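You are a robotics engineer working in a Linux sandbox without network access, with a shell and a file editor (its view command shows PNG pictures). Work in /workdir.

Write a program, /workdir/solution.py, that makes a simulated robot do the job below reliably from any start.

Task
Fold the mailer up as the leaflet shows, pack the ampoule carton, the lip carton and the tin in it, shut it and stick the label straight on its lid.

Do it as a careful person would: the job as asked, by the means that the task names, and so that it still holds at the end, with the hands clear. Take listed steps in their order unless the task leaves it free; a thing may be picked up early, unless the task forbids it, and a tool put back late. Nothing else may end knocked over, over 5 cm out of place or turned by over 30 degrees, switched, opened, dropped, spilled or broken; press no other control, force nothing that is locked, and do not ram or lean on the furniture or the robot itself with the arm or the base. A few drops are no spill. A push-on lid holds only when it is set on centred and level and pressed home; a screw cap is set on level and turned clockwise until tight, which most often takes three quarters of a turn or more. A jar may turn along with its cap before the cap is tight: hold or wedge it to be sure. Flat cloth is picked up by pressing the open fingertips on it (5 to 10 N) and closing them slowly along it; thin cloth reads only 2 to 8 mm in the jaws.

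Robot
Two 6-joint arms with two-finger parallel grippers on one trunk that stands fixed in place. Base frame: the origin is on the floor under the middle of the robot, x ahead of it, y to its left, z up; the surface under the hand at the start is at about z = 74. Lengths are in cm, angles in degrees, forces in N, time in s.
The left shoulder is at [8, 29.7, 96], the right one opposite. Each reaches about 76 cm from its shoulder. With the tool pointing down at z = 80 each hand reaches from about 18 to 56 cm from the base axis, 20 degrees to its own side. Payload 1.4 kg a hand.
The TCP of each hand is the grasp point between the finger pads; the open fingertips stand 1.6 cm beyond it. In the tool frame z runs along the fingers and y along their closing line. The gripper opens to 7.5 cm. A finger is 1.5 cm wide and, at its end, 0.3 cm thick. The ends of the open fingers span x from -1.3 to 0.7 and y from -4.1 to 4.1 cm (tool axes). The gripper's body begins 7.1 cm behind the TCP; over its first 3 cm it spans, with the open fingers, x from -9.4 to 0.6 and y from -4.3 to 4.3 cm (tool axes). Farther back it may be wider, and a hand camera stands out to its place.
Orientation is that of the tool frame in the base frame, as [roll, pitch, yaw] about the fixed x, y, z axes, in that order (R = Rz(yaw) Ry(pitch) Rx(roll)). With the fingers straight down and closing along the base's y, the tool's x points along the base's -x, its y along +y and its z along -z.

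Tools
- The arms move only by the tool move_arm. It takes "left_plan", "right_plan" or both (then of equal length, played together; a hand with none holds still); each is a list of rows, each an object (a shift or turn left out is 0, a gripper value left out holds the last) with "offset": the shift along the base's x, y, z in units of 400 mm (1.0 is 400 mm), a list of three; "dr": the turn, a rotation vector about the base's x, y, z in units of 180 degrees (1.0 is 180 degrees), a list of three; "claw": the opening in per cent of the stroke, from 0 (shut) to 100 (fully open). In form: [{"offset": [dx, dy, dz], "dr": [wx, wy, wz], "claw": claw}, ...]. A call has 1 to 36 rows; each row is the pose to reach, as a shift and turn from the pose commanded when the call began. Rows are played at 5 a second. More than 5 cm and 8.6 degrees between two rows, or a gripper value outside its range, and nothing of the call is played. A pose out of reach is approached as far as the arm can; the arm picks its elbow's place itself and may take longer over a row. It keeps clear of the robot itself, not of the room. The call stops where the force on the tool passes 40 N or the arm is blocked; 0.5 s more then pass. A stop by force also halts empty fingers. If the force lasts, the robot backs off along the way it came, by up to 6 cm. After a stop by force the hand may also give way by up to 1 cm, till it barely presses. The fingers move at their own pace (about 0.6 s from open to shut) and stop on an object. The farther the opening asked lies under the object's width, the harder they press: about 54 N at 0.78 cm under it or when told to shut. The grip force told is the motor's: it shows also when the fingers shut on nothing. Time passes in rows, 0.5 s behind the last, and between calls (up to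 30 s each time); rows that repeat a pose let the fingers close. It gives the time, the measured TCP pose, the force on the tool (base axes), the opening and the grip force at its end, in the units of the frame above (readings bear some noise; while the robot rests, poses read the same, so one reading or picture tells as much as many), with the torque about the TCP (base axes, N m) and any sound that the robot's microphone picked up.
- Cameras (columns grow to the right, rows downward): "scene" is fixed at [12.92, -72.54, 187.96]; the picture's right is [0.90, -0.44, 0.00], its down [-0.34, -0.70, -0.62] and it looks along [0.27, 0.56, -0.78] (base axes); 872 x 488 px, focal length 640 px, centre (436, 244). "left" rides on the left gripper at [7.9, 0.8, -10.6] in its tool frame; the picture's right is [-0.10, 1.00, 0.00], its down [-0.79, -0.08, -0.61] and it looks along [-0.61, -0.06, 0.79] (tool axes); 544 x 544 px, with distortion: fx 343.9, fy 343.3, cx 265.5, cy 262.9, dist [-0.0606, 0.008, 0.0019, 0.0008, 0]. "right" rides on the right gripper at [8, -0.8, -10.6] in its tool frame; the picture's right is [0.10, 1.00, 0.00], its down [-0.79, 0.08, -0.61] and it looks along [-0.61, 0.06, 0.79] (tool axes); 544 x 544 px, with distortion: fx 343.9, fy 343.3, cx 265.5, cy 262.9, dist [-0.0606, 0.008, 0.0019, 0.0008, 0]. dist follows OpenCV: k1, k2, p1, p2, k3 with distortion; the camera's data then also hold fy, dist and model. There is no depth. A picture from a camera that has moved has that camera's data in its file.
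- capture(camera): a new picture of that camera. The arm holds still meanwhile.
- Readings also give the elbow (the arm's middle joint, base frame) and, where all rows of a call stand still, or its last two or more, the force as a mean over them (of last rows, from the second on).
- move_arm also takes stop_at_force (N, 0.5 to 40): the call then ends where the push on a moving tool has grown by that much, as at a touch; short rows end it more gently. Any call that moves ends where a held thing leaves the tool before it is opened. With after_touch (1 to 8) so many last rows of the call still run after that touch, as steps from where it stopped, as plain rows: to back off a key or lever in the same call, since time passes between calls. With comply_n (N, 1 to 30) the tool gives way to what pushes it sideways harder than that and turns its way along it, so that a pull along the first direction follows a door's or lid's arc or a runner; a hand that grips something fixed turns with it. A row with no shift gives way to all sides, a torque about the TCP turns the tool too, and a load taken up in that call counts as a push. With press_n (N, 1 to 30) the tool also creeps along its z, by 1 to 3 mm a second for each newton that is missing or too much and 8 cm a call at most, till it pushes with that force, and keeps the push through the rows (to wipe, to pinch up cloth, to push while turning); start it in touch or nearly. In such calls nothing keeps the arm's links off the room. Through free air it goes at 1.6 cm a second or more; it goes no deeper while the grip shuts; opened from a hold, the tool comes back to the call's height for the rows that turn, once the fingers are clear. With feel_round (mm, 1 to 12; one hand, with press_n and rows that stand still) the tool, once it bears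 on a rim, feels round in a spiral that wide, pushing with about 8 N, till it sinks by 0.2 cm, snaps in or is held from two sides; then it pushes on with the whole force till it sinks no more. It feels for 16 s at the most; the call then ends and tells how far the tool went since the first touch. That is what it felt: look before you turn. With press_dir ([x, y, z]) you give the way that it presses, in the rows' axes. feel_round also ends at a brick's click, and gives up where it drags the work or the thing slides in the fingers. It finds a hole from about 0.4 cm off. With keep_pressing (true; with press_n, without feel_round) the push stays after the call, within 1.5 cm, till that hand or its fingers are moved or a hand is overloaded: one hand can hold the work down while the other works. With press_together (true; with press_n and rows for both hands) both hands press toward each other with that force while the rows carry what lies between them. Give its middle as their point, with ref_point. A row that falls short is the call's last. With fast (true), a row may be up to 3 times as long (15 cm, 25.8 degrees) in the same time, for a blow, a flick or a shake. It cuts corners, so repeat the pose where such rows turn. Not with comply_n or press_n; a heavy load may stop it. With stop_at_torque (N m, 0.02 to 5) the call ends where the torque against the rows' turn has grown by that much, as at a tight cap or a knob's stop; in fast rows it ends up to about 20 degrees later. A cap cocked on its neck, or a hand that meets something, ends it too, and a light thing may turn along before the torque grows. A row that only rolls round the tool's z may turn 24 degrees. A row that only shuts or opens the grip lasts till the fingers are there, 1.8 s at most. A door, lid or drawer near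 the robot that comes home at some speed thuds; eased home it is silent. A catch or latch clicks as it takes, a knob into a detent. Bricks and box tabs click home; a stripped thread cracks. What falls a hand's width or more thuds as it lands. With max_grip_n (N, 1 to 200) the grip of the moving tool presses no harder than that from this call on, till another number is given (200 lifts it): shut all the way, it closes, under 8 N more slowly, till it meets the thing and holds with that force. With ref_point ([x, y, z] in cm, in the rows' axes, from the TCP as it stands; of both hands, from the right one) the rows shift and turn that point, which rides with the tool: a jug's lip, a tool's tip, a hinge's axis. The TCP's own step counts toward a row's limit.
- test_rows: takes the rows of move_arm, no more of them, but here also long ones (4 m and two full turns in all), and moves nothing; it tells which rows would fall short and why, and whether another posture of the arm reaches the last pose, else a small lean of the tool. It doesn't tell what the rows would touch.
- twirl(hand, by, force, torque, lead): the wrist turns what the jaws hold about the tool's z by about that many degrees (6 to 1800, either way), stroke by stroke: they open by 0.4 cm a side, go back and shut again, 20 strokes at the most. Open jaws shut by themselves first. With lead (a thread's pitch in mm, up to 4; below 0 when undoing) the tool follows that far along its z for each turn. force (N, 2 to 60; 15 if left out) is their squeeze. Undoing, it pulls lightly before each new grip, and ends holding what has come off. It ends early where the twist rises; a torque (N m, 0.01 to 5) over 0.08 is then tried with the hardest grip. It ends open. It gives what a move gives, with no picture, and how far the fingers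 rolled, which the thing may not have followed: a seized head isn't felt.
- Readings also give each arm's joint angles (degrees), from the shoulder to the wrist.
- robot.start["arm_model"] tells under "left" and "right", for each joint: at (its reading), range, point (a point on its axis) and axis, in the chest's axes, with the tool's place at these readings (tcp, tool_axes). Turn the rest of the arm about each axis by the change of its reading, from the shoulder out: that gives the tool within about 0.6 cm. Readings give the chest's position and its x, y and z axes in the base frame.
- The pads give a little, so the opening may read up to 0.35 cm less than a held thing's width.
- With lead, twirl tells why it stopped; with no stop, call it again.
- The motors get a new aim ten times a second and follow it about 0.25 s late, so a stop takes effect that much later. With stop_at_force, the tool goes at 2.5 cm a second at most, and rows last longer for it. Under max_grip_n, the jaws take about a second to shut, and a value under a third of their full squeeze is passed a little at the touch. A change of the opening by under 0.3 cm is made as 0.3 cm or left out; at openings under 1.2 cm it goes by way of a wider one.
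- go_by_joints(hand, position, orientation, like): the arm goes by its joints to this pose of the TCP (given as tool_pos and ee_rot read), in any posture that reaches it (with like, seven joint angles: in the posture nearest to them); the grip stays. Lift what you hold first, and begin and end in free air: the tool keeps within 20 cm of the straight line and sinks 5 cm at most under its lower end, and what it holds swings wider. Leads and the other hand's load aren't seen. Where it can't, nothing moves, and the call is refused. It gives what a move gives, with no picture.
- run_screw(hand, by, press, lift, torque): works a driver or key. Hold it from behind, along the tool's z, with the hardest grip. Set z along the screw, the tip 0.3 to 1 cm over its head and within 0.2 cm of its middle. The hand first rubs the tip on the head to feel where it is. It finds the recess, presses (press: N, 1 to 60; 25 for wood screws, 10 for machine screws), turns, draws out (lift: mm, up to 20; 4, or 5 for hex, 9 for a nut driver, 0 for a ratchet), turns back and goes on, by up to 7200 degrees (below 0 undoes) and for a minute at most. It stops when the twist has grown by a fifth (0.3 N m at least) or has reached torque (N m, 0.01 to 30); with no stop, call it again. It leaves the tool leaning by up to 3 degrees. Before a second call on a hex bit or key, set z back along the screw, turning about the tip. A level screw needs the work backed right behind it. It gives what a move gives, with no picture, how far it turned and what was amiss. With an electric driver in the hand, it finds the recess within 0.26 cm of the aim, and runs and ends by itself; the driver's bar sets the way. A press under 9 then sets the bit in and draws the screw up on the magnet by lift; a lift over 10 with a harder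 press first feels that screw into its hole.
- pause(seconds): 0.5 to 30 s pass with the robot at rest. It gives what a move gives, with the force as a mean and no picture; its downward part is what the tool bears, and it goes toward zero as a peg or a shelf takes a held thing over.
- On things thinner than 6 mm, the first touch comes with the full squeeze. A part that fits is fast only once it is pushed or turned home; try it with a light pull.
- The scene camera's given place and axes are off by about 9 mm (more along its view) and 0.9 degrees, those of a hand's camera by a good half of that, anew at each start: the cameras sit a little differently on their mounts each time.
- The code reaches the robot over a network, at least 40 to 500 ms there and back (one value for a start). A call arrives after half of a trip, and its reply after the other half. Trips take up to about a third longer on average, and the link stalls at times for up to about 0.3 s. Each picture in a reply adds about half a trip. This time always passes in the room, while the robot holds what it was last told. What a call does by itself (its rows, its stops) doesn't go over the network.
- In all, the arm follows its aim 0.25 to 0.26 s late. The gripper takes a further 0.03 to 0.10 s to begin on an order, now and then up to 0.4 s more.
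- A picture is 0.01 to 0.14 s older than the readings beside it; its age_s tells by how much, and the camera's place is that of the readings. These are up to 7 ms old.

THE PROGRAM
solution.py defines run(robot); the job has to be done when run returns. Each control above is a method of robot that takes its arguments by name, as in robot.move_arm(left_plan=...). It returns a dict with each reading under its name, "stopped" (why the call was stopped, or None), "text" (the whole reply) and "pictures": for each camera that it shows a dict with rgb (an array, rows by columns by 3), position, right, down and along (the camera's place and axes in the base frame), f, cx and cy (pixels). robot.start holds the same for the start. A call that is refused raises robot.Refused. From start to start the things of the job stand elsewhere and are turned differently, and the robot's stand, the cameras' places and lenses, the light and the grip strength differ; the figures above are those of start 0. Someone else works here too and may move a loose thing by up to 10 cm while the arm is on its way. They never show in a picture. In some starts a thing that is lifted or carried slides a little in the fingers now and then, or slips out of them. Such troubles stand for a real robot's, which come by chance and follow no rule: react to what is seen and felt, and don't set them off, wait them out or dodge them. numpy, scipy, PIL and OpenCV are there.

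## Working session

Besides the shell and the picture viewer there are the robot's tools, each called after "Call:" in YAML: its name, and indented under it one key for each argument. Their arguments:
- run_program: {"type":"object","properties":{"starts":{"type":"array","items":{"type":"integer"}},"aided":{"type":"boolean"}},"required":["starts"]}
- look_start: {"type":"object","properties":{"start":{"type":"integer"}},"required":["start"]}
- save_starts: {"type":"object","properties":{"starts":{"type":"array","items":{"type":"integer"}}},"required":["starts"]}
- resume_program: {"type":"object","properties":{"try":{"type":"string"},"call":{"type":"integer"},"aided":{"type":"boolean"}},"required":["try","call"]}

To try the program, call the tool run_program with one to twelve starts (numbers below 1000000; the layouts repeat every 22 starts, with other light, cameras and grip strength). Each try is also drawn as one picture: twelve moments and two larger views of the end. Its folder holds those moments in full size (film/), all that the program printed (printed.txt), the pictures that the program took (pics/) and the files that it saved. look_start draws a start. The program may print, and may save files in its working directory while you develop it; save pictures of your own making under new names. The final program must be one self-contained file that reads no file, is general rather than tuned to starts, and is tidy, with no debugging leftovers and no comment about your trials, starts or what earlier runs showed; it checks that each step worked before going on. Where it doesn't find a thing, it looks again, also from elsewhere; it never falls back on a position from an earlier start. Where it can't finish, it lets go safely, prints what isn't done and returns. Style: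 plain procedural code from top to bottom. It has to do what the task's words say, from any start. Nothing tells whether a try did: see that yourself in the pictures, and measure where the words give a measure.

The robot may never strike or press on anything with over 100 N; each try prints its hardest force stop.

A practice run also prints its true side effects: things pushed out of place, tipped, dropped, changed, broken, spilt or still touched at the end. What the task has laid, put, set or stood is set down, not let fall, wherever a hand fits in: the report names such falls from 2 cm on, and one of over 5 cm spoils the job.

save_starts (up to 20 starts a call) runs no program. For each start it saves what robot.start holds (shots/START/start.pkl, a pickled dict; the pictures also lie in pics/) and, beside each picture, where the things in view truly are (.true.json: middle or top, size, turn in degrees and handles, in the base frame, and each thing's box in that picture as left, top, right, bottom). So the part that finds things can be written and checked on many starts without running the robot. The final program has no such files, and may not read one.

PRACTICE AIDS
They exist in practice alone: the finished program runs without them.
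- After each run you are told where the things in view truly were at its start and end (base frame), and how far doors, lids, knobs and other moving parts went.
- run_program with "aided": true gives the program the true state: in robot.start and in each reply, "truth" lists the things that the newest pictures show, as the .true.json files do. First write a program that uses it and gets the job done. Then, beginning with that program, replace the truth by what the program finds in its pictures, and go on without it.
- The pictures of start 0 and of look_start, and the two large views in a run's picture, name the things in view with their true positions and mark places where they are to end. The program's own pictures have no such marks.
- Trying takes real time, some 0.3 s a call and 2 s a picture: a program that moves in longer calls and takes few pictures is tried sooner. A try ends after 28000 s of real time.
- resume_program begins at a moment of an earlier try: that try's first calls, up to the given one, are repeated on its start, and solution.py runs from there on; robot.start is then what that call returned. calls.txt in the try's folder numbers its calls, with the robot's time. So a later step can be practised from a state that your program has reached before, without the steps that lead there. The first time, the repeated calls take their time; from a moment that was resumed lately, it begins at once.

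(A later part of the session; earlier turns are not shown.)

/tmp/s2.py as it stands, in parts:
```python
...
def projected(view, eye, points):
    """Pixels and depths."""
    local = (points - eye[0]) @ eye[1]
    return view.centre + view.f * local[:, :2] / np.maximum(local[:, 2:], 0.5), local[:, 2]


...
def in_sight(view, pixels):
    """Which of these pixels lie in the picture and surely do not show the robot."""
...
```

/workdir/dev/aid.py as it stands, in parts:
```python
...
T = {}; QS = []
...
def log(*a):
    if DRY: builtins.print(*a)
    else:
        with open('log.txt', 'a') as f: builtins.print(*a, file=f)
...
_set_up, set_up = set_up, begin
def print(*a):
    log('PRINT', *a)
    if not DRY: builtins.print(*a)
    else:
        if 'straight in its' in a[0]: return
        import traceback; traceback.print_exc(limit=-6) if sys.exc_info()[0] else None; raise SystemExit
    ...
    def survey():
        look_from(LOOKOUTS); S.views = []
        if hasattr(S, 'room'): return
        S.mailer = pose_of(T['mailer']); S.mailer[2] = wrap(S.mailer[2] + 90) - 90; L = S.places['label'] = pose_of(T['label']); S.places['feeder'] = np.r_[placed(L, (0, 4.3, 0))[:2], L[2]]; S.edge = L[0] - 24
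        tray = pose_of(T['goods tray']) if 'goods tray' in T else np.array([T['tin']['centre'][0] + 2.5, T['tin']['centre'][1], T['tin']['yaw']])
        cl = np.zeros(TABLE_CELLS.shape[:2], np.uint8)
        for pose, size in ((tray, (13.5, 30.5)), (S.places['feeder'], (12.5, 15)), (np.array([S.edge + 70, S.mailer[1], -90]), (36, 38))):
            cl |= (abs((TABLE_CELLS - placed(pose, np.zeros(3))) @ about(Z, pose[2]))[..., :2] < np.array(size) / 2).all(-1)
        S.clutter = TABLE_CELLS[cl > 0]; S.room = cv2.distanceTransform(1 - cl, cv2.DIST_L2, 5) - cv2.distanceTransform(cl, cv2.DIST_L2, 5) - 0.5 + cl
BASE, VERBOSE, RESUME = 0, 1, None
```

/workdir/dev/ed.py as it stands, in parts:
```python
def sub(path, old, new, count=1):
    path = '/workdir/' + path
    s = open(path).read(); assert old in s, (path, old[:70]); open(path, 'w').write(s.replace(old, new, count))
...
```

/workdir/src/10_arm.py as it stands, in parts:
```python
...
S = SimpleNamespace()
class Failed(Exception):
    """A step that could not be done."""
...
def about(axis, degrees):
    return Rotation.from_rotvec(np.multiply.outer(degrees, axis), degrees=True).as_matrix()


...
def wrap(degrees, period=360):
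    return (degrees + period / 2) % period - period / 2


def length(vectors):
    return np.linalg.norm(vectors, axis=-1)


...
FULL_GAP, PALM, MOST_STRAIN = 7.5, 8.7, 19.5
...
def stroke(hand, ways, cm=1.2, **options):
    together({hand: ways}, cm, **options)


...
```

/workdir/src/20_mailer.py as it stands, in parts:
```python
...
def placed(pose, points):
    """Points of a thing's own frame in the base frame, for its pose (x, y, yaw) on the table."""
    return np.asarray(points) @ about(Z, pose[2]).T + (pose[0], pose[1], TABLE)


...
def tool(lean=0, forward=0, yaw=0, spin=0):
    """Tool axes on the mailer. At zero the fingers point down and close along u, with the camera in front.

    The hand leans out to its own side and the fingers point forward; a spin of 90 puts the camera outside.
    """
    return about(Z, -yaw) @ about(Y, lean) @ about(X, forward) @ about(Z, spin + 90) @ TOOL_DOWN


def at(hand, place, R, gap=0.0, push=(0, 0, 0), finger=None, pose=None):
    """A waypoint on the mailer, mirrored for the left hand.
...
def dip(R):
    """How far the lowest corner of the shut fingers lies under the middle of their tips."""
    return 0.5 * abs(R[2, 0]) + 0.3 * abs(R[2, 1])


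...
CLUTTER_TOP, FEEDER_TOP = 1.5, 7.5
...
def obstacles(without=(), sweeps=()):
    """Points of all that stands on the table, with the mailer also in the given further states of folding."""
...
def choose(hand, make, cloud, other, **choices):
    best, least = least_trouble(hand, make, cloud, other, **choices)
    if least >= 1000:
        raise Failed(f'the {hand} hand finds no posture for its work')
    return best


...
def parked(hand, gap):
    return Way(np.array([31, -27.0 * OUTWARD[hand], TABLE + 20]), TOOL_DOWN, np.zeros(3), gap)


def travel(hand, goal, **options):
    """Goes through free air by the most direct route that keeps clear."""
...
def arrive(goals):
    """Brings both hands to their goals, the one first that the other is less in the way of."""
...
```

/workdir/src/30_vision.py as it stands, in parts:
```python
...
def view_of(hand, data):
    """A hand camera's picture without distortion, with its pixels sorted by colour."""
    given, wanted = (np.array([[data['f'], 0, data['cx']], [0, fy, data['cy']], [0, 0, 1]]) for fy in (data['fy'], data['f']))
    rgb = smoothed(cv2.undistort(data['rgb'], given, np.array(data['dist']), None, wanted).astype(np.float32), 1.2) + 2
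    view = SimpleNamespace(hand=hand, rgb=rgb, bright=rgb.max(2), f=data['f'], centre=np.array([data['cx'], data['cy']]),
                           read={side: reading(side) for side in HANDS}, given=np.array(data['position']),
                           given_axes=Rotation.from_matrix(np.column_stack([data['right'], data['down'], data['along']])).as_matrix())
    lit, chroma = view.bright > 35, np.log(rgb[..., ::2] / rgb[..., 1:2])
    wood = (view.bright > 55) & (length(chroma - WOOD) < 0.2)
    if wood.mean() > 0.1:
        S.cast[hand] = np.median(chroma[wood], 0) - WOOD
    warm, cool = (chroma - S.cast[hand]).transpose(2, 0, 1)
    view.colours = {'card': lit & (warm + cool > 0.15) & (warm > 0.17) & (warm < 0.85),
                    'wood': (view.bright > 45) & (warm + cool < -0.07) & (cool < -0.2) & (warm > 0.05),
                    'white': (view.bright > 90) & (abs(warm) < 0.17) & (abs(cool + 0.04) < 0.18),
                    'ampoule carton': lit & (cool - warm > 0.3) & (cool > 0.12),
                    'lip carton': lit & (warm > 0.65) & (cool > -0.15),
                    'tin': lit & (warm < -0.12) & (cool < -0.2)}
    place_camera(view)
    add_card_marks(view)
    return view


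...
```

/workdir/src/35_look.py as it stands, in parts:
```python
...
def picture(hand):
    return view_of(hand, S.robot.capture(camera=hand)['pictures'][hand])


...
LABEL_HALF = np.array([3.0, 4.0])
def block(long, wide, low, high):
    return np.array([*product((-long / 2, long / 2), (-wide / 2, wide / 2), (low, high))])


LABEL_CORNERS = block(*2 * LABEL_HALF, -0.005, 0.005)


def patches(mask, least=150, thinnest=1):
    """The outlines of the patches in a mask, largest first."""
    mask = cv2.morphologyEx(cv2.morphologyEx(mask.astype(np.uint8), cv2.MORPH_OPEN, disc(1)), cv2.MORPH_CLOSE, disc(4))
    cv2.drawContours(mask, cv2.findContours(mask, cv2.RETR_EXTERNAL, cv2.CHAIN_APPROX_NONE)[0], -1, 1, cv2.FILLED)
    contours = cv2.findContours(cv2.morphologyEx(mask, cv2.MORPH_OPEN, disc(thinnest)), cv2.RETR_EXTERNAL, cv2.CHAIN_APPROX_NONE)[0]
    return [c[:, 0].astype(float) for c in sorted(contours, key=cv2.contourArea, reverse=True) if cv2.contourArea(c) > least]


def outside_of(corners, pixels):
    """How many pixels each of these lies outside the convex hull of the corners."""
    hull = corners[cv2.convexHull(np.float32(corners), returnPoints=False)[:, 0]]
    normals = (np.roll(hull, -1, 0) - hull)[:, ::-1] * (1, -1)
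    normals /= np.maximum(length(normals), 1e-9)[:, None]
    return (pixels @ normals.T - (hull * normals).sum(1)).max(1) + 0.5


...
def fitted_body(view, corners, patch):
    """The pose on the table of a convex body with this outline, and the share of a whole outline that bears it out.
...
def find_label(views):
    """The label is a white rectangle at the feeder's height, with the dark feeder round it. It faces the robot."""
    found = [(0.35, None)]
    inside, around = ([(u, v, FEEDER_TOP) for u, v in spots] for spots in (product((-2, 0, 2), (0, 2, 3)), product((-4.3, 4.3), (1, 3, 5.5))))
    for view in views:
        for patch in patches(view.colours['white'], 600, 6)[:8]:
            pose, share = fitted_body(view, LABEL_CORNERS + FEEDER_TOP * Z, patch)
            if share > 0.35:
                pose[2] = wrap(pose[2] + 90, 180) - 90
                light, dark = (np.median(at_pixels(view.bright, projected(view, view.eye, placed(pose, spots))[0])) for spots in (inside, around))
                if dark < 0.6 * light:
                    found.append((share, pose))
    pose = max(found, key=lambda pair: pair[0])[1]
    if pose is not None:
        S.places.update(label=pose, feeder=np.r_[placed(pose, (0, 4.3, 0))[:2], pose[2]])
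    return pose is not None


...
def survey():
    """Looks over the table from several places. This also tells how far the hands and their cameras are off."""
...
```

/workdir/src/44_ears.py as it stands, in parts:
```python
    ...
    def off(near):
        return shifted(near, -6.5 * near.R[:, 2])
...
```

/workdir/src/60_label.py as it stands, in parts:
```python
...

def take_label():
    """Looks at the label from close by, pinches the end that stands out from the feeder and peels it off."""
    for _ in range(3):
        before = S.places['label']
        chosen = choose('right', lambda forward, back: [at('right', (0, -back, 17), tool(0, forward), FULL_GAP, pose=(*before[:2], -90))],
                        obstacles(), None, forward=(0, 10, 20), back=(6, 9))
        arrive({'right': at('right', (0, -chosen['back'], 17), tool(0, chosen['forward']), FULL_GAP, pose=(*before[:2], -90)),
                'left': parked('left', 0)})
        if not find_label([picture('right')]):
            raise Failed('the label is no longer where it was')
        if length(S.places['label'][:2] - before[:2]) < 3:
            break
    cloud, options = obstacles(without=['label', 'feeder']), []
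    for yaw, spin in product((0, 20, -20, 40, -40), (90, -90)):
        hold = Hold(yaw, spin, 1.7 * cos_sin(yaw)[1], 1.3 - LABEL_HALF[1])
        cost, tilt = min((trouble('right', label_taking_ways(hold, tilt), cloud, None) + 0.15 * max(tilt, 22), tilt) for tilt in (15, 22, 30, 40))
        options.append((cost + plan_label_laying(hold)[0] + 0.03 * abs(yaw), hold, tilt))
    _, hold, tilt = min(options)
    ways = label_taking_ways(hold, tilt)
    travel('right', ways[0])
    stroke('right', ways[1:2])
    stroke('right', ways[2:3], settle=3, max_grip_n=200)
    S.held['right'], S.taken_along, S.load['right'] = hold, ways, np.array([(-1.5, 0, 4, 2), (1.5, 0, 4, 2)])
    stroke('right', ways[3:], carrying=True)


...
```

View /workdir/v/a.png

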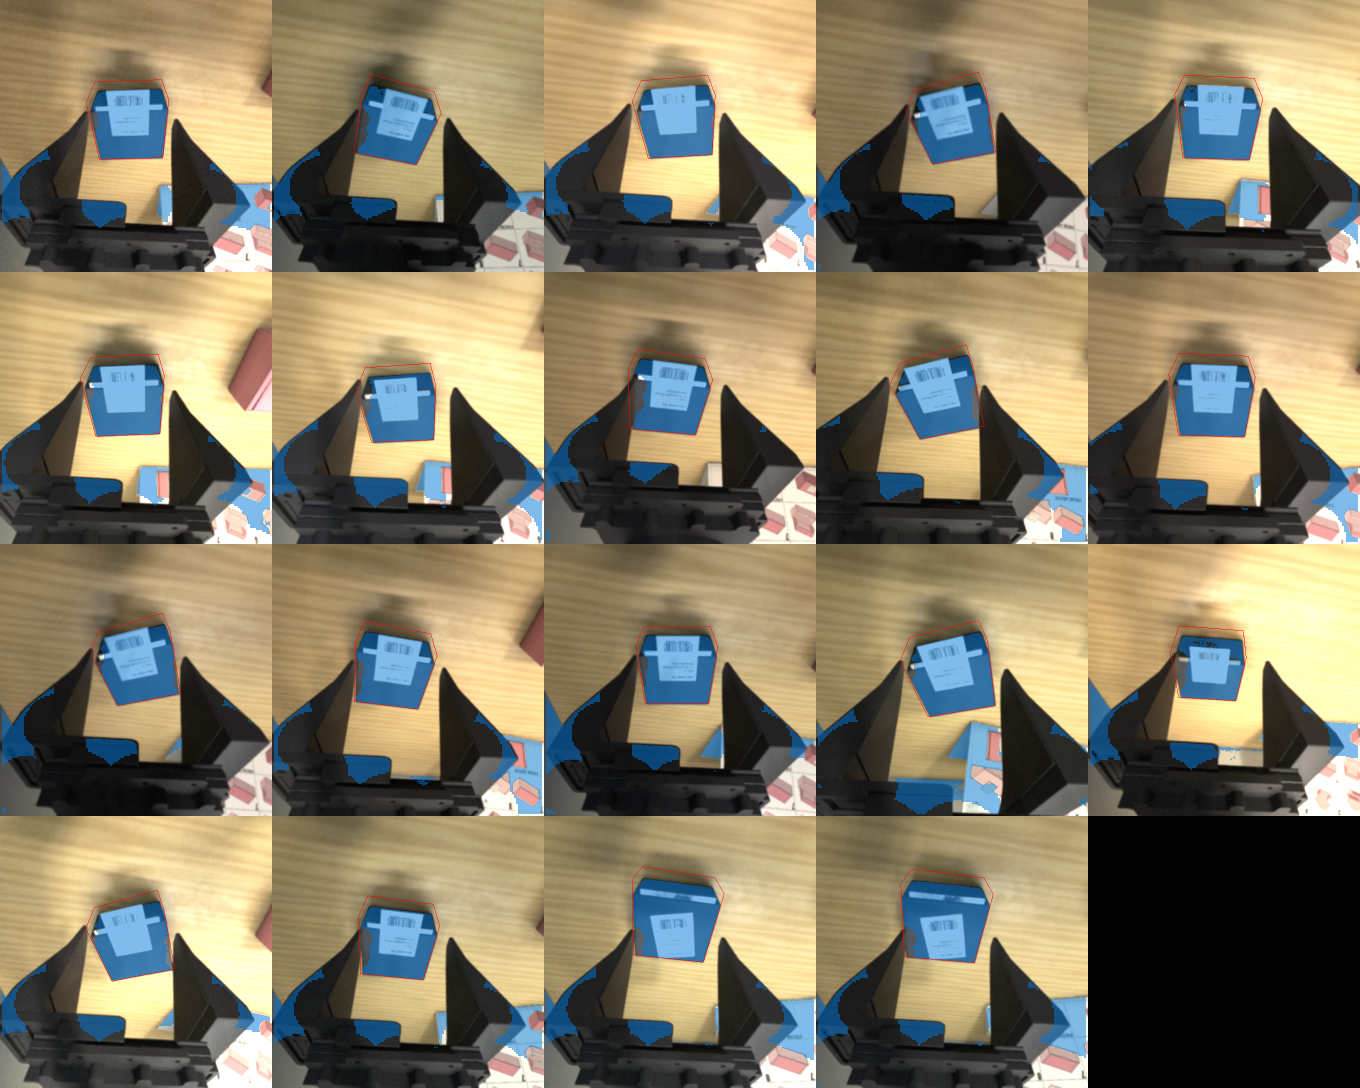

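```bash
cd /workdir && cp -r src old/src_ctx18a && cat dev/ed.py && python3 - <<'EOF'
import sys; sys.path.insert(0,'dev')
from ed import *
sub(V,"""                    'ampoule carton': lit""","""                    'grey': (warm < 0.17) & (cool > -0.17),
                    'ampoule carton': lit""")
sub(L,"""LABEL_CORNERS = block(*2 * LABEL_HALF, -0.005, 0.005)
""","""LABEL_CORNERS, FEEDER_CORNERS = block(*2 * LABEL_HALF, -0.005, 0.005), block(12, 10.5, 0, FEEDER_TOP)
# How far ahead of its own middle the feeder holds the label out.
LABEL_FED = 4.3
""")
sub(L,"""        S.places.update(label=pose, feeder=np.r_[placed(pose, (0, 4.3, 0))[:2], pose[2]])
    return pose is not None
""","""        S.places['label'] = pose
        if 'feeder' not in S.places or length(S.places['feeder'][:2] - pose[:2]) > 6.5:
            S.places['feeder'] = np.r_[placed(pose, (0, LABEL_FED, 0))[:2], pose[2]]
    return pose is not None


def find_feeder(view):
    \"\"\"The feeder is the grey block under the label.\"\"\"
    rows, columns = np.array(view.bright.shape) // 4
    seen = in_sight(view, 4.0 * np.argwhere(np.ones((rows, columns)))[:, ::-1] + 1.5).reshape(rows, columns)
    middle = projected(view, view.eye, placed(S.places['label'], [FEEDER_TOP * Z]))[0]
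    for patch in patches(view.colours['grey'] * cv2.resize(np.uint8(seen), view.bright.shape[::-1]), 3000, 5):
        if outside_of(patch, middle)[0] < 0:
            pose, share = fitted_body(view, FEEDER_CORNERS, patch)
            if share > 0.4:
                S.places['feeder'] = np.r_[pose[:2], wrap(pose[2] + 90, 180) - 90]
                return True
    return False
""")
sub(B,'''def take_label():
    """Looks at the label from close by, pinches the end that stands out from the feeder and peels it off."""
    for _ in range(3):
        before = S.places['label']
        chosen = choose('right', lambda forward, back: [at('right', (0, -back, 17), tool(0, forward), FULL_GAP, pose=(*before[:2], -90))],
                        obstacles(), None, forward=(0, 10, 20), back=(6, 9))
        arrive({'right': at('right', (0, -chosen['back'], 17), tool(0, chosen['forward']), FULL_GAP, pose=(*before[:2], -90)),
                'left': parked('left', 0)})
        if not find_label([picture('right')]):
            raise Failed('the label is no longer where it was')
        if length(S.places['label'][:2] - before[:2]) < 3:
            break
''','''def sight_label():
    """Looks at the label and the feeder from close by."""
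    for _ in range(3):
        before = S.places['label']

        def watching(forward, back):
            return [at('right', (0, -back, 17), tool(0, forward), FULL_GAP, pose=(*before[:2], -90))]
        chosen = choose('right', watching, obstacles(), None, forward=(0, 10, 20), back=(6, 9))
        arrive({'right': watching(**chosen)[0], 'left': parked('left', 0)})
        view = picture('right')
        if not find_label([view]):
            raise Failed('the label is no longer where it was')
        if length(S.places['label'][:2] - before[:2]) < 3:
            break
    if not find_feeder(view):
        S.places['feeder'] = np.r_[placed(S.places['label'], (0, LABEL_FED, 0))[:2], S.places['label'][2]]


def slide_label(target, force):
    """Two fingertips draw the label over the feeder."""
    start = S.places['label']

    def ways(forward):
        R = tool(0, forward)
        return [at('right', (0, 1, FEEDER_TOP + dip(R) + up), R, 2.6, (0, 0, -down), pose=pose) for pose, up, down in
                ((start, 3, 0), (start, 0.8, 0), (start, 0, force), (target, 0, force), (target, 0.8, 0), (target, 3, 0))]
    chosen = ways(**choose('right', ways, obstacles(without=['label', 'feeder']), None, forward=(10, 20, 0, 30)))
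    travel('right', chosen[0])
    stroke('right', chosen[1:2])
    stroke('right', chosen[2:3], cm=0.3)
    stroke('right', chosen[3:4], cm=0.5)
    stroke('right', chosen[4:])


def take_label():
    """Pinches the end of the label that stands out from the feeder and peels it off."""
    sight_label()
''')
EOF
cat > dev/t_ls2.py <<'EOF'
def rel():
    F, L = S.places['feeder'], S.places['label']
    log('   rel', (placed(L, np.zeros(3)) - placed(F, np.zeros(3))) @ about(Z, F[2]), L[2] - F[2], 'feeder', F, T.get('label feeder', {}).get('centre'), T['label'])
def run(robot):
    set_up(robot); survey()
    sight_label(); rel()
    for force in (3, 6):
        F = S.places['feeder']
        slide_label(np.r_[placed(F, (1, 0.5, 0))[:2], F[2] + 12], force)
        sight_label(); rel()
        F = S.places['feeder']
        slide_label(np.r_[placed(F, (0, -LABEL_FED, 0))[:2], F[2]], force)
        sight_label(); rel()
    take_label()
    picture('right'); log(T['label'])
EOF
dev/mk dev/t_ls2.py
```

```text
def sub(path, old, new, count=1):
    path = '/workdir/' + path
    s = open(path).read(); assert old in s, (path, old[:70]); open(path, 'w').write(s.replace(old, new, count))
def between(path, first, last, new):
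    """replaces from `first` up to (not including) `last`"""
    path = '/workdir/' + path
    s = open(path).read(); a = s.index(first); b = s.index(last, a) if last else len(s)
    open(path, 'w').write(s[:a] + new + s[b:])
A, M, V, L, F, W, P, D, B, R = ('src/' + n + '.py' for n in '10_arm 20_mailer 30_vision 35_look 40_fold 45_walls 50_pack 55_lid 60_label 70_run'.split())
```

Call:
run_program:
  starts: [9,2]
  aided: true

```text
start 9: the program ran to its end; ended at 91 s after 59 calls; force stops 0; side effects: none; picture: runs/081_start9/film.png
truly, at the start (base frame, cm): mailer middle [32.8, 0.9, 74.1], turned -99.0 degrees; ampoule carton middle [49.1, 32.3, 75.2], turned -93.0 degrees; mailer inside top [33.2, 0.8, 74.3], turned -99.0 degrees; lip carton middle [31.2, 33.9, 75.2], turned -93.0 degrees; tin middle [38.4, 33.3, 75.2], turned -95.0 degrees; label middle [42.1, -36.4, 81.5], turned -92.0 degrees; mailer front wall middle [23.9, 2.2, 74.1], turned to 0.0 degrees (shut 90.0, open 0.0); mailer right front ear middle [22.1, -10.1, 74.1], turned to -0.0 degrees (shut 90.0, open 0.0); mailer right outer wall middle [30.7, -12.7, 74.1], turned to -0.0 degrees (shut 90.0, open 0.0); mailer left inner wall middle [36.0, 21.8, 74.1], turned to 0.0 degrees (shut 90.0, open 0.0); mailer left wall top middle [35.5, 18.1, 74.1], turned to 0.0 degrees (shut 90.0, open 0.0); mailer left outer wall middle [34.9, 14.4, 74.1], turned to -0.0 degrees (shut 90.0, open 0.0); mailer left front ear middle [25.9, 14.6, 74.1], turned to -0.0 degrees (shut 90.0, open 0.0); mailer back wall middle [41.7, -0.5, 74.1], turned to -0.0 degrees (shut 90.0, open 0.0); mailer right wall top middle [30.1, -16.4, 74.1], turned to 0.0 degrees (shut 90.0,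 open 0.0); mailer right back ear middle [39.7, -12.9, 74.1], turned to 0.0 degrees (shut 90.0, open 0.0)
truly, at the end (base frame, cm): mailer middle [32.8, 0.9, 74.1], turned -99.0 degrees; ampoule carton middle [49.1, 32.3, 75.2], turned -93.0 degrees; mailer inside top [33.2, 0.8, 74.3], turned -99.0 degrees; lip carton middle [31.2, 33.9, 75.2], turned -93.0 degrees; tin middle [38.4, 33.3, 75.2], turned -95.0 degrees; label middle [42.1, -36.4, 81.5], turned -92.0 degrees; label feeder middle [46.4, -36.6, 77.7], turned -92.0 degrees; mailer left inner wall middle [36.0, 21.8, 74.1], turned to 0.0 degrees (shut 90.0, open 0.0); mailer right inner wall middle [29.5, -20.1, 74.1], turned to 0.0 degrees (shut 90.0, open 0.0); mailer left wall top middle [35.5, 18.1, 74.1], turned to 0.0 degrees (shut 90.0, open 0.0); goods tray middle [41.6, 33.0, 74.6], turned -95.0 degrees; mailer left front ear middle [25.9, 14.6, 74.1], turned to -0.0 degrees (shut 90.0, open 0.0); mailer left outer wall middle [34.9, 14.4, 74.1], turned to -0.0 degrees (shut 90.0, open 0.0); mailer right wall top middle [30.1, -16.4, 74.1], turned to 0.0 degrees (shut 90.0, open 0.0); mailer right back ear middle [39.7, -12.9, 74.1], turned to 0.0 degrees (shut 90.0, open 0.0); mailer right outer wall middle [30.7, -12.7, 74.1], turned to -0.0 degrees (shut 90.0, open 0.0)
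truly, parts that move: mailer front wall turns from 90 (shut) to 0 (open) degrees: 0 at the start, 0 to 0 on the way, 0 at the end; mailer right front ear turns from 90 (shut) to 0 (open) degrees: -0 at the start, -0 to -0 on the way, -0 at the end; mailer right outer wall turns from 90 (shut) to 0 (open) degrees: -0 at the start, -0 to -0 on the way, -0 at the end; mailer left inner wall turns from 90 (shut) to 0 (open) degrees: 0 at the start, 0 to 0 on the way, 0 at the end; mailer left wall top turns from 90 (shut) to 0 (open) degrees: 0 at the start, 0 to 0 on the way, 0 at the end; mailer left outer wall turns from 90 (shut) to 0 (open) degrees: -0 at the start, -0 to -0 on the way, -0 at the end; mailer left front ear turns from 90 (shut) to 0 (open) degrees: -0 at the start, -0 to -0 on the way, -0 at the end; mailer back wall turns from 90 (shut) to 0 (open) degrees: -0 at the start, -0 to -0 on the way, -0 at the end

start 2: the program crashed; ended at 70 s after 50 calls; force stops 0; side effects: none; picture: runs/081_start2/film.png
truly, at the start (base frame, cm): mailer middle [33.9, -6.2, 74.1], turned -92.0 degrees; ampoule carton middle [49.5, 28.5, 75.2], turned -88.0 degrees; mailer inside top [34.3, -6.2, 74.3], turned -92.0 degrees; lip carton middle [31.5, 28.5, 75.2], turned -88.0 degrees; tin middle [38.8, 28.5, 75.2], turned -90.0 degrees; label middle [41.7, -43.3, 81.5], turned -69.0 degrees; mailer front wall middle [24.9, -5.9, 74.1], turned to 0.0 degrees (shut 90.0, open 0.0); mailer right front ear middle [24.6, -18.4, 74.1], turned to -0.0 degrees (shut 90.0, open 0.0); mailer left inner wall middle [34.7, 15.0, 74.1], turned to 0.0 degrees (shut 90.0, open 0.0); mailer left wall top middle [34.5, 11.3, 74.1], turned to 0.0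 degrees (shut 90.0, open 0.0); mailer right outer wall middle [33.4, -19.9, 74.1], turned to -0.0 degrees (shut 90.0, open 0.0); mailer left front ear middle [25.5, 6.6, 74.1], turned to -0.0 degrees (shut 90.0, open 0.0); mailer left outer wall middle [34.4, 7.6, 74.1], turned to -0.0 degrees (shut 90.0, open 0.0); mailer back wall middle [43.0, -6.5, 74.1], turned to -0.0 degrees (shut 90.0, open 0.0); mailer right wall top middle [33.3, -23.6, 74.1], turned to 0.0 degrees (shut 90.0, open 0.0); mailer right back ear middle [42.4, -19.0, 74.1], turned to 0.0 degrees (shut 90.0, open 0.0)
truly, at the end (base frame, cm): mailer middle [33.9, -6.2, 74.1], turned -92.0 degrees; ampoule carton middle [49.5, 28.5, 75.2], turned -88.0 degrees; mailer inside top [34.3, -6.2, 74.3], turned -92.0 degrees; lip carton middle [31.5, 28.5, 75.2], turned -88.0 degrees; tin middle [38.8, 28.5, 75.2], turned -90.0 degrees; label middle [41.7, -43.3, 81.5], turned -69.0 degrees; label feeder middle [45.7, -41.8, 77.7], turned -69.0 degrees; goods tray middle [42.0, 28.5, 74.6], turned -90.0 degrees; mailer right inner wall middle [33.2, -27.3, 74.1], turned to 0.0 degrees (shut 90.0, open 0.0); mailer left inner wall middle [34.7, 15.0, 74.1], turned to 0.0 degrees (shut 90.0, open 0.0); mailer left wall top middle [34.5, 11.3, 74.1], turned to 0.0 degrees (shut 90.0, open 0.0); mailer right wall top middle [33.3, -23.6, 74.1], turned to 0.0 degrees (shut 90.0, open 0.0); mailer left outer wall middle [34.4, 7.6, 74.1], turned to -0.0 degrees (shut 90.0, open 0.0); mailer right outer wall middle [33.4, -19.9, 74.1], turned to -0.0 degrees (shut 90.0, open 0.0); mailer left front ear middle [25.5, 6.6, 74.1], turned to -0.0 degrees (shut 90.0, open 0.0); mailer right back ear middle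 [42.4, -19.0, 74.1], turned to 0.0 degrees (shut 90.0, open 0.0)
truly, parts that move: mailer front wall turns from 90 (shut) to 0 (open) degrees: 0 at the start, 0 to 0 on the way, 0 at the end; mailer right front ear turns from 90 (shut) to 0 (open) degrees: -0 at the start, -0 to -0 on the way, -0 at the end; mailer left inner wall turns from 90 (shut) to 0 (open) degrees: 0 at the start, 0 to 0 on the way, 0 at the end; mailer left wall top turns from 90 (shut) to 0 (open) degrees: 0 at the start, 0 to 0 on the way, 0 at the end; mailer right outer wall turns from 90 (shut) to 0 (open) degrees: -0 at the start, -0 to -0 on the way, -0 at the end; mailer left front ear turns from 90 (shut) to 0 (open) degrees: -0 at the start, -0 to -0 on the way, -0 at the end; mailer left outer wall turns from 90 (shut) to 0 (open) degrees: -0 at the start, -0 to -0 on the way, -0 at the end; mailer back wall turns from 90 (shut) to 0 (open) degrees: -0 at the start, -0 to -0 on the way, -0 at the end
Traceback (most recent call last):
  File "solution.py", line 2538, in run
    take_label()
    ~~~~~~~~~~^^
  File "solution.py", line 2488, in g
    return f(*a, **k)
  File "solution.py", line 2171, in take_label
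    travel('right', ways[0])
    ~~~~~~^^^^^^^^^^^^^^^^^^
  File "solution.py", line 577, in travel
    raise Failed(f'the {hand} hand finds no way to its work')
<run_path>.Failed: the right hand finds no way to its work
```

```bash
cd /workdir && for k in 9 2; do grep -v "fit \|cap " runs/081_start$k/log.txt | cut -c1-220; done; grep -n "take_label" -B1 -A1 runs/080_start2/log.txt | head -20 | cut -c1-200
```

```text
   label True [ 42.09 -36.55 -92.28] [ 42.1 -36.4 -92. ]
#14 true_up r tip 36.2 8.3 16.6 err 0.1 -0.5 -0.4 F 0 -4 -1 g7.51 | 32.8,0.9,-99 t0 
   label True [ 42.46 -36.77 -92.55] [ 42.1 -36.4 -92. ]
   rel [-0.25 -4.11  0.  ] 0.4018149590264102 feeder [ 46.55 -37.23 -92.95] [46.4, -36.6, 77.7] {'name': 'label', 'centre': [42.1, -36.4, 81.5], 'size': [6.0, 8.0, 0.0], 'yaw': -92.0, 'tilt': 0, 'foot_top_z': [81.4, 81.6
#18 slide_label r tip 35.1 16.3 8.3 err -0.3 0.3 -0.1 F 1 -0 2 g2.63 | 32.8,0.9,-99 t0 
#19 slide_label r tip 35.1 16.3 7.7 err -0.3 0.2 0.1 F 1 1 6 g2.63 | 32.8,0.9,-99 t0 
#20 slide_label r tip 35.8 18.9 7.8 err -0.1 -1.9 0.2 F -1 -8 4 g2.63 | 32.8,0.9,-99 t0 
#21 slide_label r tip 36.0 21.2 10.9 err 0.1 0.5 0.3 F -1 -0 -2 g2.63 | 32.8,0.9,-99 t0 
   label True [ 42.44 -36.77 -92.65] [ 42.1 -36.4 -92. ]
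   rel [-0.25 -4.15  0.  ] 0.3238229739266103 feeder [ 46.58 -37.23 -92.97] [46.4, -36.6, 77.7] {'name': 'label', 'centre': [42.1, -36.4, 81.5], 'size': [6.0, 8.0, 0.0], 'yaw': -92.0, 'tilt': 0, 'foot_top_z': [81.4, 81.6
#26 true_up r tip 34.9 16.1 10.6 err -0.4 0.1 -0.0 F -0 0 2 g2.55 | 32.8,0.9,-99 t0 
#27 slide_label r tip 35.1 16.1 8.4 err -0.2 0.1 -0.0 F -1 -0 2 g2.55 | 32.8,0.9,-99 t0 
#28 slide_label r tip 35.1 16.0 7.6 err -0.2 -0.0 0.1 F -1 2 8 g2.55 | 32.8,0.9,-99 t0 
#29 slide_label r tip 35.2 16.0 7.7 err -0.4 0.1 0.1 F -3 5 6 g2.55 | 32.8,0.9,-99 t0 
#30 slide_label r tip 35.7 16.1 10.6 err 0.1 0.2 0.0 F -0 2 -2 g2.55 | 32.8,0.9,-99 t0 
#32 true_up r tip 36.7 9.3 17.3 err 0.4 0.2 0.3 F -0 3 -1 g7.51 | 32.8,0.9,-99 t0 
   label True [ 42.53 -36.61 -92.36] [ 42.1 -36.4 -92. ]
   rel [-0.24 -4.17  0.  ] 0.10312079707136945 feeder [ 46.69 -37.03 -92.46] [46.4, -36.6, 77.7] {'name': 'label', 'centre': [42.1, -36.4, 81.5], 'size': [6.0, 8.0, 0.0], 'yaw': -92.0, 'tilt': 0, 'foot_top_z': [81.4, 81.
#36 slide_label r tip 34.7 16.0 8.2 err -0.4 -0.1 -0.2 F -0 -0 2 g2.59 | 32.8,0.9,-99 t0 
#37 slide_label r tip 34.8 15.8 7.7 err -0.4 -0.3 0.1 F 0 -1 10 g2.59 | 32.8,0.9,-99 t0 
#38 slide_label r tip 35.1 16.4 7.7 err -0.6 -4.5 0.2 F -1 -10 10 g2.59 | 32.8,0.9,-99 t0 
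#39 slide_label r tip 35.5 20.8 10.5 err -0.2 -0.0 -0.1 F -0 0 -1 g2.59 | 32.8,0.9,-99 t0 
   label True [ 42.47 -36.79 -92.42] [ 42.1 -36.4 -92. ]
   rel [-0.25 -4.14  0.  ] 0.40795575689480756 feeder [ 46.59 -37.24 -92.83] [46.4, -36.6, 77.7] {'name': 'label', 'centre': [42.1, -36.4, 81.5], 'size': [6.0, 8.0, 0.0], 'yaw': -92.0, 'tilt': 0, 'foot_top_z': [81.4, 81.
#44 slide_label r tip 35.1 16.0 8.2 err -0.3 -0.1 -0.2 F 1 -0 2 g2.55 | 32.8,0.9,-99 t0 
#45 slide_label r tip 35.1 15.8 7.7 err -0.2 -0.3 0.1 F 1 0 10 g2.55 | 32.8,0.9,-99 t0 
#46 slide_label r tip 35.3 15.8 7.6 err -0.3 -0.1 0.0 F -1 4 7 g2.55 | 32.8,0.9,-99 t0 
#47 slide_label r tip 35.4 16.0 10.8 err -0.3 0.0 0.2 F -0 -0 -1 g2.55 | 32.8,0.9,-99 t0 
   label True [ 42.46 -36.79 -92.49] [ 42.1 -36.4 -92. ]
   rel [-0.24 -4.15  0.  ] 0.41428905234022295 feeder [ 46.59 -37.24 -92.91] [46.4, -36.6, 77.7] {'name': 'label', 'centre': [42.1, -36.4, 81.5], 'size': [6.0, 8.0, 0.0], 'yaw': -92.0, 'tilt': 0, 'foot_top_z': [81.4, 81.
   label True [ 42.46 -36.79 -92.56] [ 42.1 -36.4 -92. ]
#55 true_up r tip 36.2 8.4 8.0 err -0.0 0.0 -0.0 F -1 -1 2 g3.89 | 32.8,0.9,-99 t0 
#56 take_label r tip 35.8 12.4 7.8 err 0.0 -0.0 -0.0 F 2 -1 3 g3.89 | 32.8,0.9,-99 t0 
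#57 take_label r tip 35.8 12.6 8.0 err 0.0 0.2 0.2 F 1 -2 2 g0.0 | 32.8,0.9,-99 t0 
#58 take_label r tip 35.7 12.8 14.3 err -0.0 0.4 0.8 F 2 -0 -4 g0.0 | 32.8,0.9,-99 t0 
{'name': 'label', 'centre': [42.1, -36.4, 81.5], 'size': [6.0, 8.0, 0.0], 'yaw': -92.0, 'tilt': 0, 'foot_top_z': [81.4, 81.6]}
   label True [ 41.24 -43.18 -68.53] [ 41.7 -43.3 -69. ]
   label True [ 41.41 -43.2  -69.28] [ 41.7 -43.3 -69. ]
   rel [ 0.31 -4.27  0.  ] 0.027104268172877255 feeder [ 45.29 -41.4  -69.3 ] [45.7, -41.8, 77.7] {'name': 'label', 'centre': [41.7, -43.3, 81.5], 'size': [6.0, 8.0, 0.0], 'yaw': -69.0, 'tilt': 0, 'foot_top_z': [81.4, 81
#17 slide_label r tip 36.4 10.1 8.2 err -0.1 -0.1 -0.1 F 0 -1 2 g2.65 | 33.9,-6.2,-92 t0 
#18 slide_label r tip 36.4 9.9 7.7 err -0.1 -0.3 0.1 F 1 0 7 g2.65 | 33.9,-6.2,-92 t0 
#19 slide_label r tip 35.8 11.3 7.7 err 0.7 -3.4 0.2 F 1 -9 5 g2.65 | 33.9,-6.2,-92 t0 
#20 slide_label r tip 35.1 14.7 10.4 err 0.0 -0.0 -0.1 F -0 1 -2 g2.65 | 33.9,-6.2,-92 t0 
   label True [ 41.38 -43.2  -69.24] [ 41.7 -43.3 -69. ]
   rel [-0.07 -4.28  0.  ] 0.7273371295154902 feeder [ 45.42 -41.79 -69.96] [45.7, -41.8, 77.7] {'name': 'label', 'centre': [41.7, -43.3, 81.5], 'size': [6.0, 8.0, 0.0], 'yaw': -69.0, 'tilt': 0, 'foot_top_z': [81.4, 81.6
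#25 slide_label r tip 36.4 10.0 8.1 err -0.1 -0.2 -0.2 F -0 1 2 g2.63 | 33.9,-6.2,-92 t0 
#26 slide_label r tip 36.4 9.9 7.7 err -0.1 -0.2 0.1 F 1 1 8 g2.63 | 33.9,-6.2,-92 t0 
#27 slide_label r tip 36.4 9.9 7.7 err -0.1 -0.3 0.1 F 0 -1 7 g2.63 | 33.9,-6.2,-92 t0 
#28 slide_label r tip 36.4 10.1 10.5 err -0.1 -0.1 -0.0 F 1 -1 -3 g2.63 | 33.9,-6.2,-92 t0 
   label True [ 41.4  -43.2  -69.16] [ 41.7 -43.3 -69. ]
   rel [-0.05 -4.31  0.  ] 0.8176691754683247 feeder [ 45.47 -41.77 -69.98] [45.7, -41.8, 77.7] {'name': 'label', 'centre': [41.7, -43.3, 81.5], 'size': [6.0, 8.0, 0.0], 'yaw': -69.0, 'tilt': 0, 'foot_top_z': [81.4, 81.6
#33 slide_label r tip 36.4 10.1 8.2 err -0.0 -0.1 -0.2 F 1 1 2 g2.65 | 33.9,-6.2,-92 t0 
#34 slide_label r tip 36.4 9.9 7.7 err -0.1 -0.3 0.1 F 2 4 12 g2.65 | 33.9,-6.2,-92 t0 
#35 slide_label r tip 36.2 10.0 7.7 err 0.7 -4.9 0.1 F 1 -11 10 g2.65 | 33.9,-6.2,-92 t0 
#36 slide_label r tip 35.5 14.8 10.5 err 0.0 -0.1 -0.0 F 0 0 -2 g2.65 | 33.9,-6.2,-92 t0 
   label True [ 41.36 -43.2  -69.35] [ 41.7 -43.3 -69. ]
   rel [ 0.35 -4.29  0.  ] 0.1350273257295953 feeder [ 45.26 -41.37 -69.48] [45.7, -41.8, 77.7] {'name': 'label', 'centre': [41.7, -43.3, 81.5], 'size': [6.0, 8.0, 0.0], 'yaw': -69.0, 'tilt': 0, 'foot_top_z': [81.4, 81.6
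#41 slide_label r tip 36.4 10.0 8.3 err -0.0 -0.1 -0.1 F 1 0 2 g2.61 | 33.9,-6.2,-92 t0 
#42 slide_label r tip 36.4 9.8 7.7 err -0.1 -0.3 0.1 F 2 2 12 g2.61 | 33.9,-6.2,-92 t0 
#43 slide_label r tip 36.4 9.9 7.7 err 0.2 -0.1 0.1 F 4 4 6 g2.59 | 33.9,-6.2,-92 t0 
#44 slide_label r tip 36.3 9.9 10.6 err 0.1 -0.1 0.1 F 0 -1 -2 g2.61 | 33.9,-6.2,-92 t0 
   label True [ 41.4  -43.22 -69.25] [ 41.7 -43.3 -69. ]
   rel [ 0.32 -4.31  0.  ] 0.055719760165686694 feeder [ 45.32 -41.39 -69.3 ] [45.7, -41.8, 77.7] {'name': 'label', 'centre': [41.7, -43.3, 81.5], 'size': [6.0, 8.0, 0.0], 'yaw': -69.0, 'tilt': 0, 'foot_top_z': [81.4, 81
   label True [ 41.42 -43.19 -69.34] [ 41.7 -43.3 -69. ]
559-   fit l ok sh 0.74 st 0.01 n416 cam 0.0 0.0 M 38.8 -0.2 -89 (d -0.2 0.0 -0.1) l:92/91
560:== 481_take_label t=771.2
561-#484 cap r 39.0,-0.2,-89 t0 fw:89 lbe:90 lfe:90 liw:93 llW:91 low:90 lwT:86 l:91 tf:88
562-   label True [ 41.27 -43.25 -69.29] [ 41.7 -43.3 -69. ]
563:#486 take_label r tip 44.5 -0.5 7.7 err -0.1 -0.0 -0.1 F -3 -1 -0 g3.98 | 39.0,-0.2,-89 t0 fw:89 lbe:90 lfe:90 liw:93 llW:91 low:90 lwT:86 l:91 tf:88
564:#487 take_label r tip 44.5 -0.5 8.3 err -0.0 0.1 0.5 F 2 -1 -0 g0.02 | 39.0,-0.2,-89 t0 fw:89 lbe:90 lfe:90 liw:93 llW:91 low:90 lwT:86 l:91 tf:88
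565:#488 take_label r tip 44.3 -0.5 13.6 err -0.2 0.1 0.1 F -3 1 -2 g0.02 | 39.0,-0.2,-89 t0 fw:89 lbe:90 lfe:90 liw:93 llW:91 low:90 lwT:86 l:91 tf:88
566-== 488_lay_label t=791.4
```

```bash
cd /workdir && python3 - <<'EOF'
from PIL import Image
import glob
fs=sorted(glob.glob('runs/081_start9/film/*.png')); print(fs)
ps=sorted(glob.glob('runs/081_start9/pics/*_right.png')); print(ps)
o=Image.new('RGB',(1416,976))
o.paste(Image.open(fs[-1]).convert('RGB').resize((872,488)),(0,0)); o.paste(Image.open(fs[-2]).convert('RGB').resize((872,488)),(0,488))
o.paste(Image.open(ps[-1]).convert('RGB').resize((488,488)),(872,0)); o.paste(Image.open(ps[-2]).convert('RGB').resize((488,488)),(872,488))
o.save('v/a.png')
EOF
grep -n "in hand" runs/07*/log.txt runs/080*/log.txt | cut -c1-260
```

```text
['runs/081_start9/film/00_0s.png', 'runs/081_start9/film/01_5s.png', 'runs/081_start9/film/02_25s.png', 'runs/081_start9/film/03_30s.png', 'runs/081_start9/film/04_37s.png', 'runs/081_start9/film/05_50s.png', 'runs/081_start9/film/06_56s.png', 'runs/081_start9/film/07_68s.png', 'runs/081_start9/film/08_73s.png', 'runs/081_start9/film/09_78s.png', 'runs/081_start9/film/10_91s.png', 'runs/081_start9/film/11_91s.png']
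['runs/081_start9/pics/000_right.png', 'runs/081_start9/pics/004_right.png', 'runs/081_start9/pics/009_right.png', 'runs/081_start9/pics/014_right.png', 'runs/081_start9/pics/019_right.png', 'runs/081_start9/pics/029_right.png', 'runs/081_start9/pics/041_right.png', 'runs/081_start9/pics/051_right.png', 'runs/081_start9/pics/061_right.png', 'runs/081_start9/pics/065_right.png', 'runs/081_start9/pics/073_right.png']
runs/072_start13/log.txt:533:   in hand Hold(yaw=20, spin=-90, u=np.float64(0.5814342436536368), v=np.float64(-2.7)) None {'name': 'label', 'centre': [42.6, -2.8, 86.0], 'size': [6.0, 8.0, 0.0], 'yaw': -87.0, 'tilt': 36, 'foot_top_z': [83.7, 88.3]}
runs/072_start17/log.txt:464:   in hand Hold(yaw=-20, spin=90, u=np.float64(-0.5814342436536368), v=np.float64(-2.7)) None {'name': 'label', 'centre': [41.5, 1.2, 86.4], 'size': [6.0, 8.0, 0.0], 'yaw': -89.0, 'tilt': 46, 'foot_top_z': [83.5, 89.2]}
runs/073_start0/log.txt:465:   in hand Hold(yaw=0, spin=90, u=np.float64(0.0), v=np.float64(-2.7)) [ 0.13 90.    0.09 -2.65] {'name': 'label', 'centre': [37.3, -0.1, 86.5], 'size': [6.0, 8.0, 0.0], 'yaw': -91.0, 'tilt': 45, 'foot_top_z': [83.7, 89.3]}
runs/073_start13/log.txt:545:   in hand Hold(yaw=-20, spin=90, u=np.float64(-0.5814342436536368), v=np.float64(-2.7)) [-22.65  90.    -0.5   -3.19] {'name': 'label', 'centre': [39.4, -1.5, 86.0], 'size': [6.0, 8.0, 0.0], 'yaw': -94.0, 'tilt': 45, 'foot_top_z':
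runs/073_start17/log.txt:478:   in hand Hold(yaw=0, spin=90, u=np.float64(0.0), v=np.float64(-2.7)) [ 0.5  90.   -0.15 -3.  ] {'name': 'label', 'centre': [40.0, 1.3, 86.2], 'size': [6.0, 8.0, 0.0], 'yaw': -91.0, 'tilt': 45, 'foot_top_z': [83.4, 89.0]}
runs/073_start21/log.txt:473:   in hand Hold(yaw=0, spin=90, u=np.float64(0.0), v=np.float64(-2.7)) [ 1.32 90.   -0.   -3.03] {'name': 'label', 'centre': [40.6, 0.8, 86.7], 'size': [6.0, 8.0, 0.0], 'yaw': -89.0, 'tilt': 44, 'foot_top_z': [83.9, 89.5]}
runs/078_start11/log.txt:619:   in hand Hold(yaw=40, spin=-90, u=np.float64(1.0927389364671167), v=np.float64(-2.7)) [ 40.89 -90.     1.01  -2.54] {'name': 'label', 'centre': [40.1, -2.7, 87.2], 'size': [6.0, 8.0, 0.0], 'yaw': -88.0, 'tilt': 53, 'foot_top_z': 
runs/078_start14/log.txt:536:   in hand Hold(yaw=40, spin=-90, u=np.float64(1.0927389364671167), v=np.float64(-2.7)) [ 39.82 -90.     0.71  -2.95] {'name': 'label', 'centre': [39.4, -4.1, 86.4], 'size': [6.0, 8.0, 0.0], 'yaw': -91.0, 'tilt': 45, 'foot_top_z': 
runs/078_start15/log.txt:603:   in hand Hold(yaw=40, spin=-90, u=np.float64(1.0927389364671167), v=np.float64(-2.7)) [ 39.47 -90.     0.78  -3.06] {'name': 'label', 'centre': [39.1, -2.7, 87.0], 'size': [6.0, 8.0, 0.0], 'yaw': -87.0, 'tilt': 54, 'foot_top_z': 
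runs/078_start2/log.txt:635:   in hand Hold(yaw=20, spin=-90, u=np.float64(0.5814342436536368), v=np.float64(-2.7)) [ 18.64 -90.     0.52  -2.85] {'name': 'label', 'centre': [39.2, -1.8, 85.7], 'size': [6.0, 8.0, 0.0], 'yaw': -90.0, 'tilt': 36, 'foot_top_z': [
runs/078_start7/log.txt:582:   in hand Hold(yaw=0, spin=90, u=np.float64(0.0), v=np.float64(-2.7)) [-0.63 90.    0.52 -3.11] {'name': 'label', 'centre': [38.8, -1.0, 86.4], 'size': [6.0, 8.0, 0.0], 'yaw': -88.0, 'tilt': 45, 'foot_top_z': [83.6, 89.2]}
runs/080_start10/log.txt:650:   in hand Hold(yaw=20, spin=90, u=np.float64(0.5814342436536368), v=np.float64(-2.7)) [19.02 90.    0.33 -3.46] {'name': 'label', 'centre': [39.5, 1.3, 85.9], 'size': [6.0, 8.0, 0.0], 'yaw': -89.0, 'tilt': 45, 'foot_top_z': [83.1,
runs/080_start12/log.txt:574:   in hand Hold(yaw=-20, spin=90, u=np.float64(-0.5814342436536368), v=np.float64(-2.7)) [-18.67  90.    -0.36  -3.7 ] {'name': 'label', 'centre': [39.9, 0.8, 85.8], 'size': [6.0, 8.0, 0.0], 'yaw': -89.0, 'tilt': 45, 'foot_top_z': 
runs/080_start16/log.txt:569:   in hand Hold(yaw=-20, spin=90, u=np.float64(-0.5814342436536368), v=np.float64(-2.7)) [-20.35  90.    -0.44  -3.03] {'name': 'label', 'centre': [39.6, -0.3, 85.5], 'size': [6.0, 8.0, 0.0], 'yaw': -88.0, 'tilt': 45, 'foot_top_z':
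runs/080_start18/log.txt:492:   in hand Hold(yaw=-20, spin=90, u=np.float64(-0.5814342436536368), v=np.float64(-2.7)) [-22.05  90.    -0.79  -3.37] {'name': 'label', 'centre': [39.2, 0.0, 85.9], 'size': [6.0, 8.0, 0.0], 'yaw': -88.0, 'tilt': 46, 'foot_top_z': 
runs/080_start19/log.txt:485:   in hand Hold(yaw=-20, spin=90, u=np.float64(-0.5814342436536368), v=np.float64(-2.7)) [-18.8   90.    -0.35  -3.32] {'name': 'label', 'centre': [39.7, -1.7, 85.8], 'size': [6.0, 8.0, 0.0], 'yaw': -90.0, 'tilt': 45, 'foot_top_z':
runs/080_start2/log.txt:569:   in hand Hold(yaw=20, spin=-90, u=np.float64(0.5814342436536368), v=np.float64(-2.7)) [ 19.32 -90.     0.56  -2.85] {'name': 'label', 'centre': [39.8, -2.3, 85.8], 'size': [6.0, 8.0, 0.0], 'yaw': -88.0, 'tilt': 36, 'foot_top_z': [
runs/080_start20/log.txt:575:   in hand Hold(yaw=-20, spin=90, u=np.float64(-0.5814342436536368), v=np.float64(-2.7)) [-19.58  90.    -0.28  -2.72] {'name': 'label', 'centre': [39.8, 2.2, 86.4], 'size': [6.0, 8.0, 0.0], 'yaw': -88.0, 'tilt': 45, 'foot_top_z': 
runs/080_start3/log.txt:530:   in hand Hold(yaw=40, spin=-90, u=np.float64(1.0927389364671167), v=np.float64(-2.7)) [ 39.32 -90.     1.51  -2.94] {'name': 'label', 'centre': [40.6, -2.7, 86.3], 'size': [6.0, 8.0, 0.0], 'yaw': -85.0, 'tilt': 45, 'foot_top_z': [
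runs/080_start4/log.txt:492:   in hand Hold(yaw=40, spin=-90, u=np.float64(1.0927389364671167), v=np.float64(-2.7)) [ 40.22 -90.     0.73  -2.73] {'name': 'label', 'centre': [39.6, -1.1, 86.2], 'size': [6.0, 8.0, 0.0], 'yaw': -89.0, 'tilt': 45, 'foot_top_z': [
runs/080_start6/log.txt:534:   in hand Hold(yaw=0, spin=90, u=np.float64(0.0), v=np.float64(-2.7)) [ 0.03 90.   -0.11 -2.86] {'name': 'label', 'centre': [39.3, -5.7, 86.6], 'size': [6.0, 8.0, 0.0], 'yaw': -89.0, 'tilt': 44, 'foot_top_z': [83.9, 89.4]}
runs/080_start8/log.txt:511:   in hand Hold(yaw=40, spin=-90, u=np.float64(1.0927389364671167), v=np.float64(-2.7)) [ 39.22 -90.     1.13  -3.02] {'name': 'label', 'centre': [38.9, 0.8, 86.5], 'size': [6.0, 8.0, 0.0], 'yaw': -84.0, 'tilt': 45, 'foot_top_z': [8
runs/080_start9/log.txt:584:   in hand Hold(yaw=20, spin=90, u=np.float64(0.5814342436536368), v=np.float64(-2.7)) None {'name': 'label', 'centre': [47.4, -36.4, 81.5], 'size': [6.0, 8.0, 0.0], 'yaw': -80.0, 'tilt': 0, 'foot_top_z': [81.5, 81.5]}
runs/080_start9/log.txt:633:   in hand Hold(yaw=-20, spin=90, u=np.float64(-0.5814342436536368), v=np.float64(-2.7)) None {'name': 'label', 'centre': [47.9, -36.5, 81.5], 'size': [6.0, 8.0, 0.0], 'yaw': -78.0, 'tilt': 0, 'foot_top_z': [81.5, 81.6]}
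```

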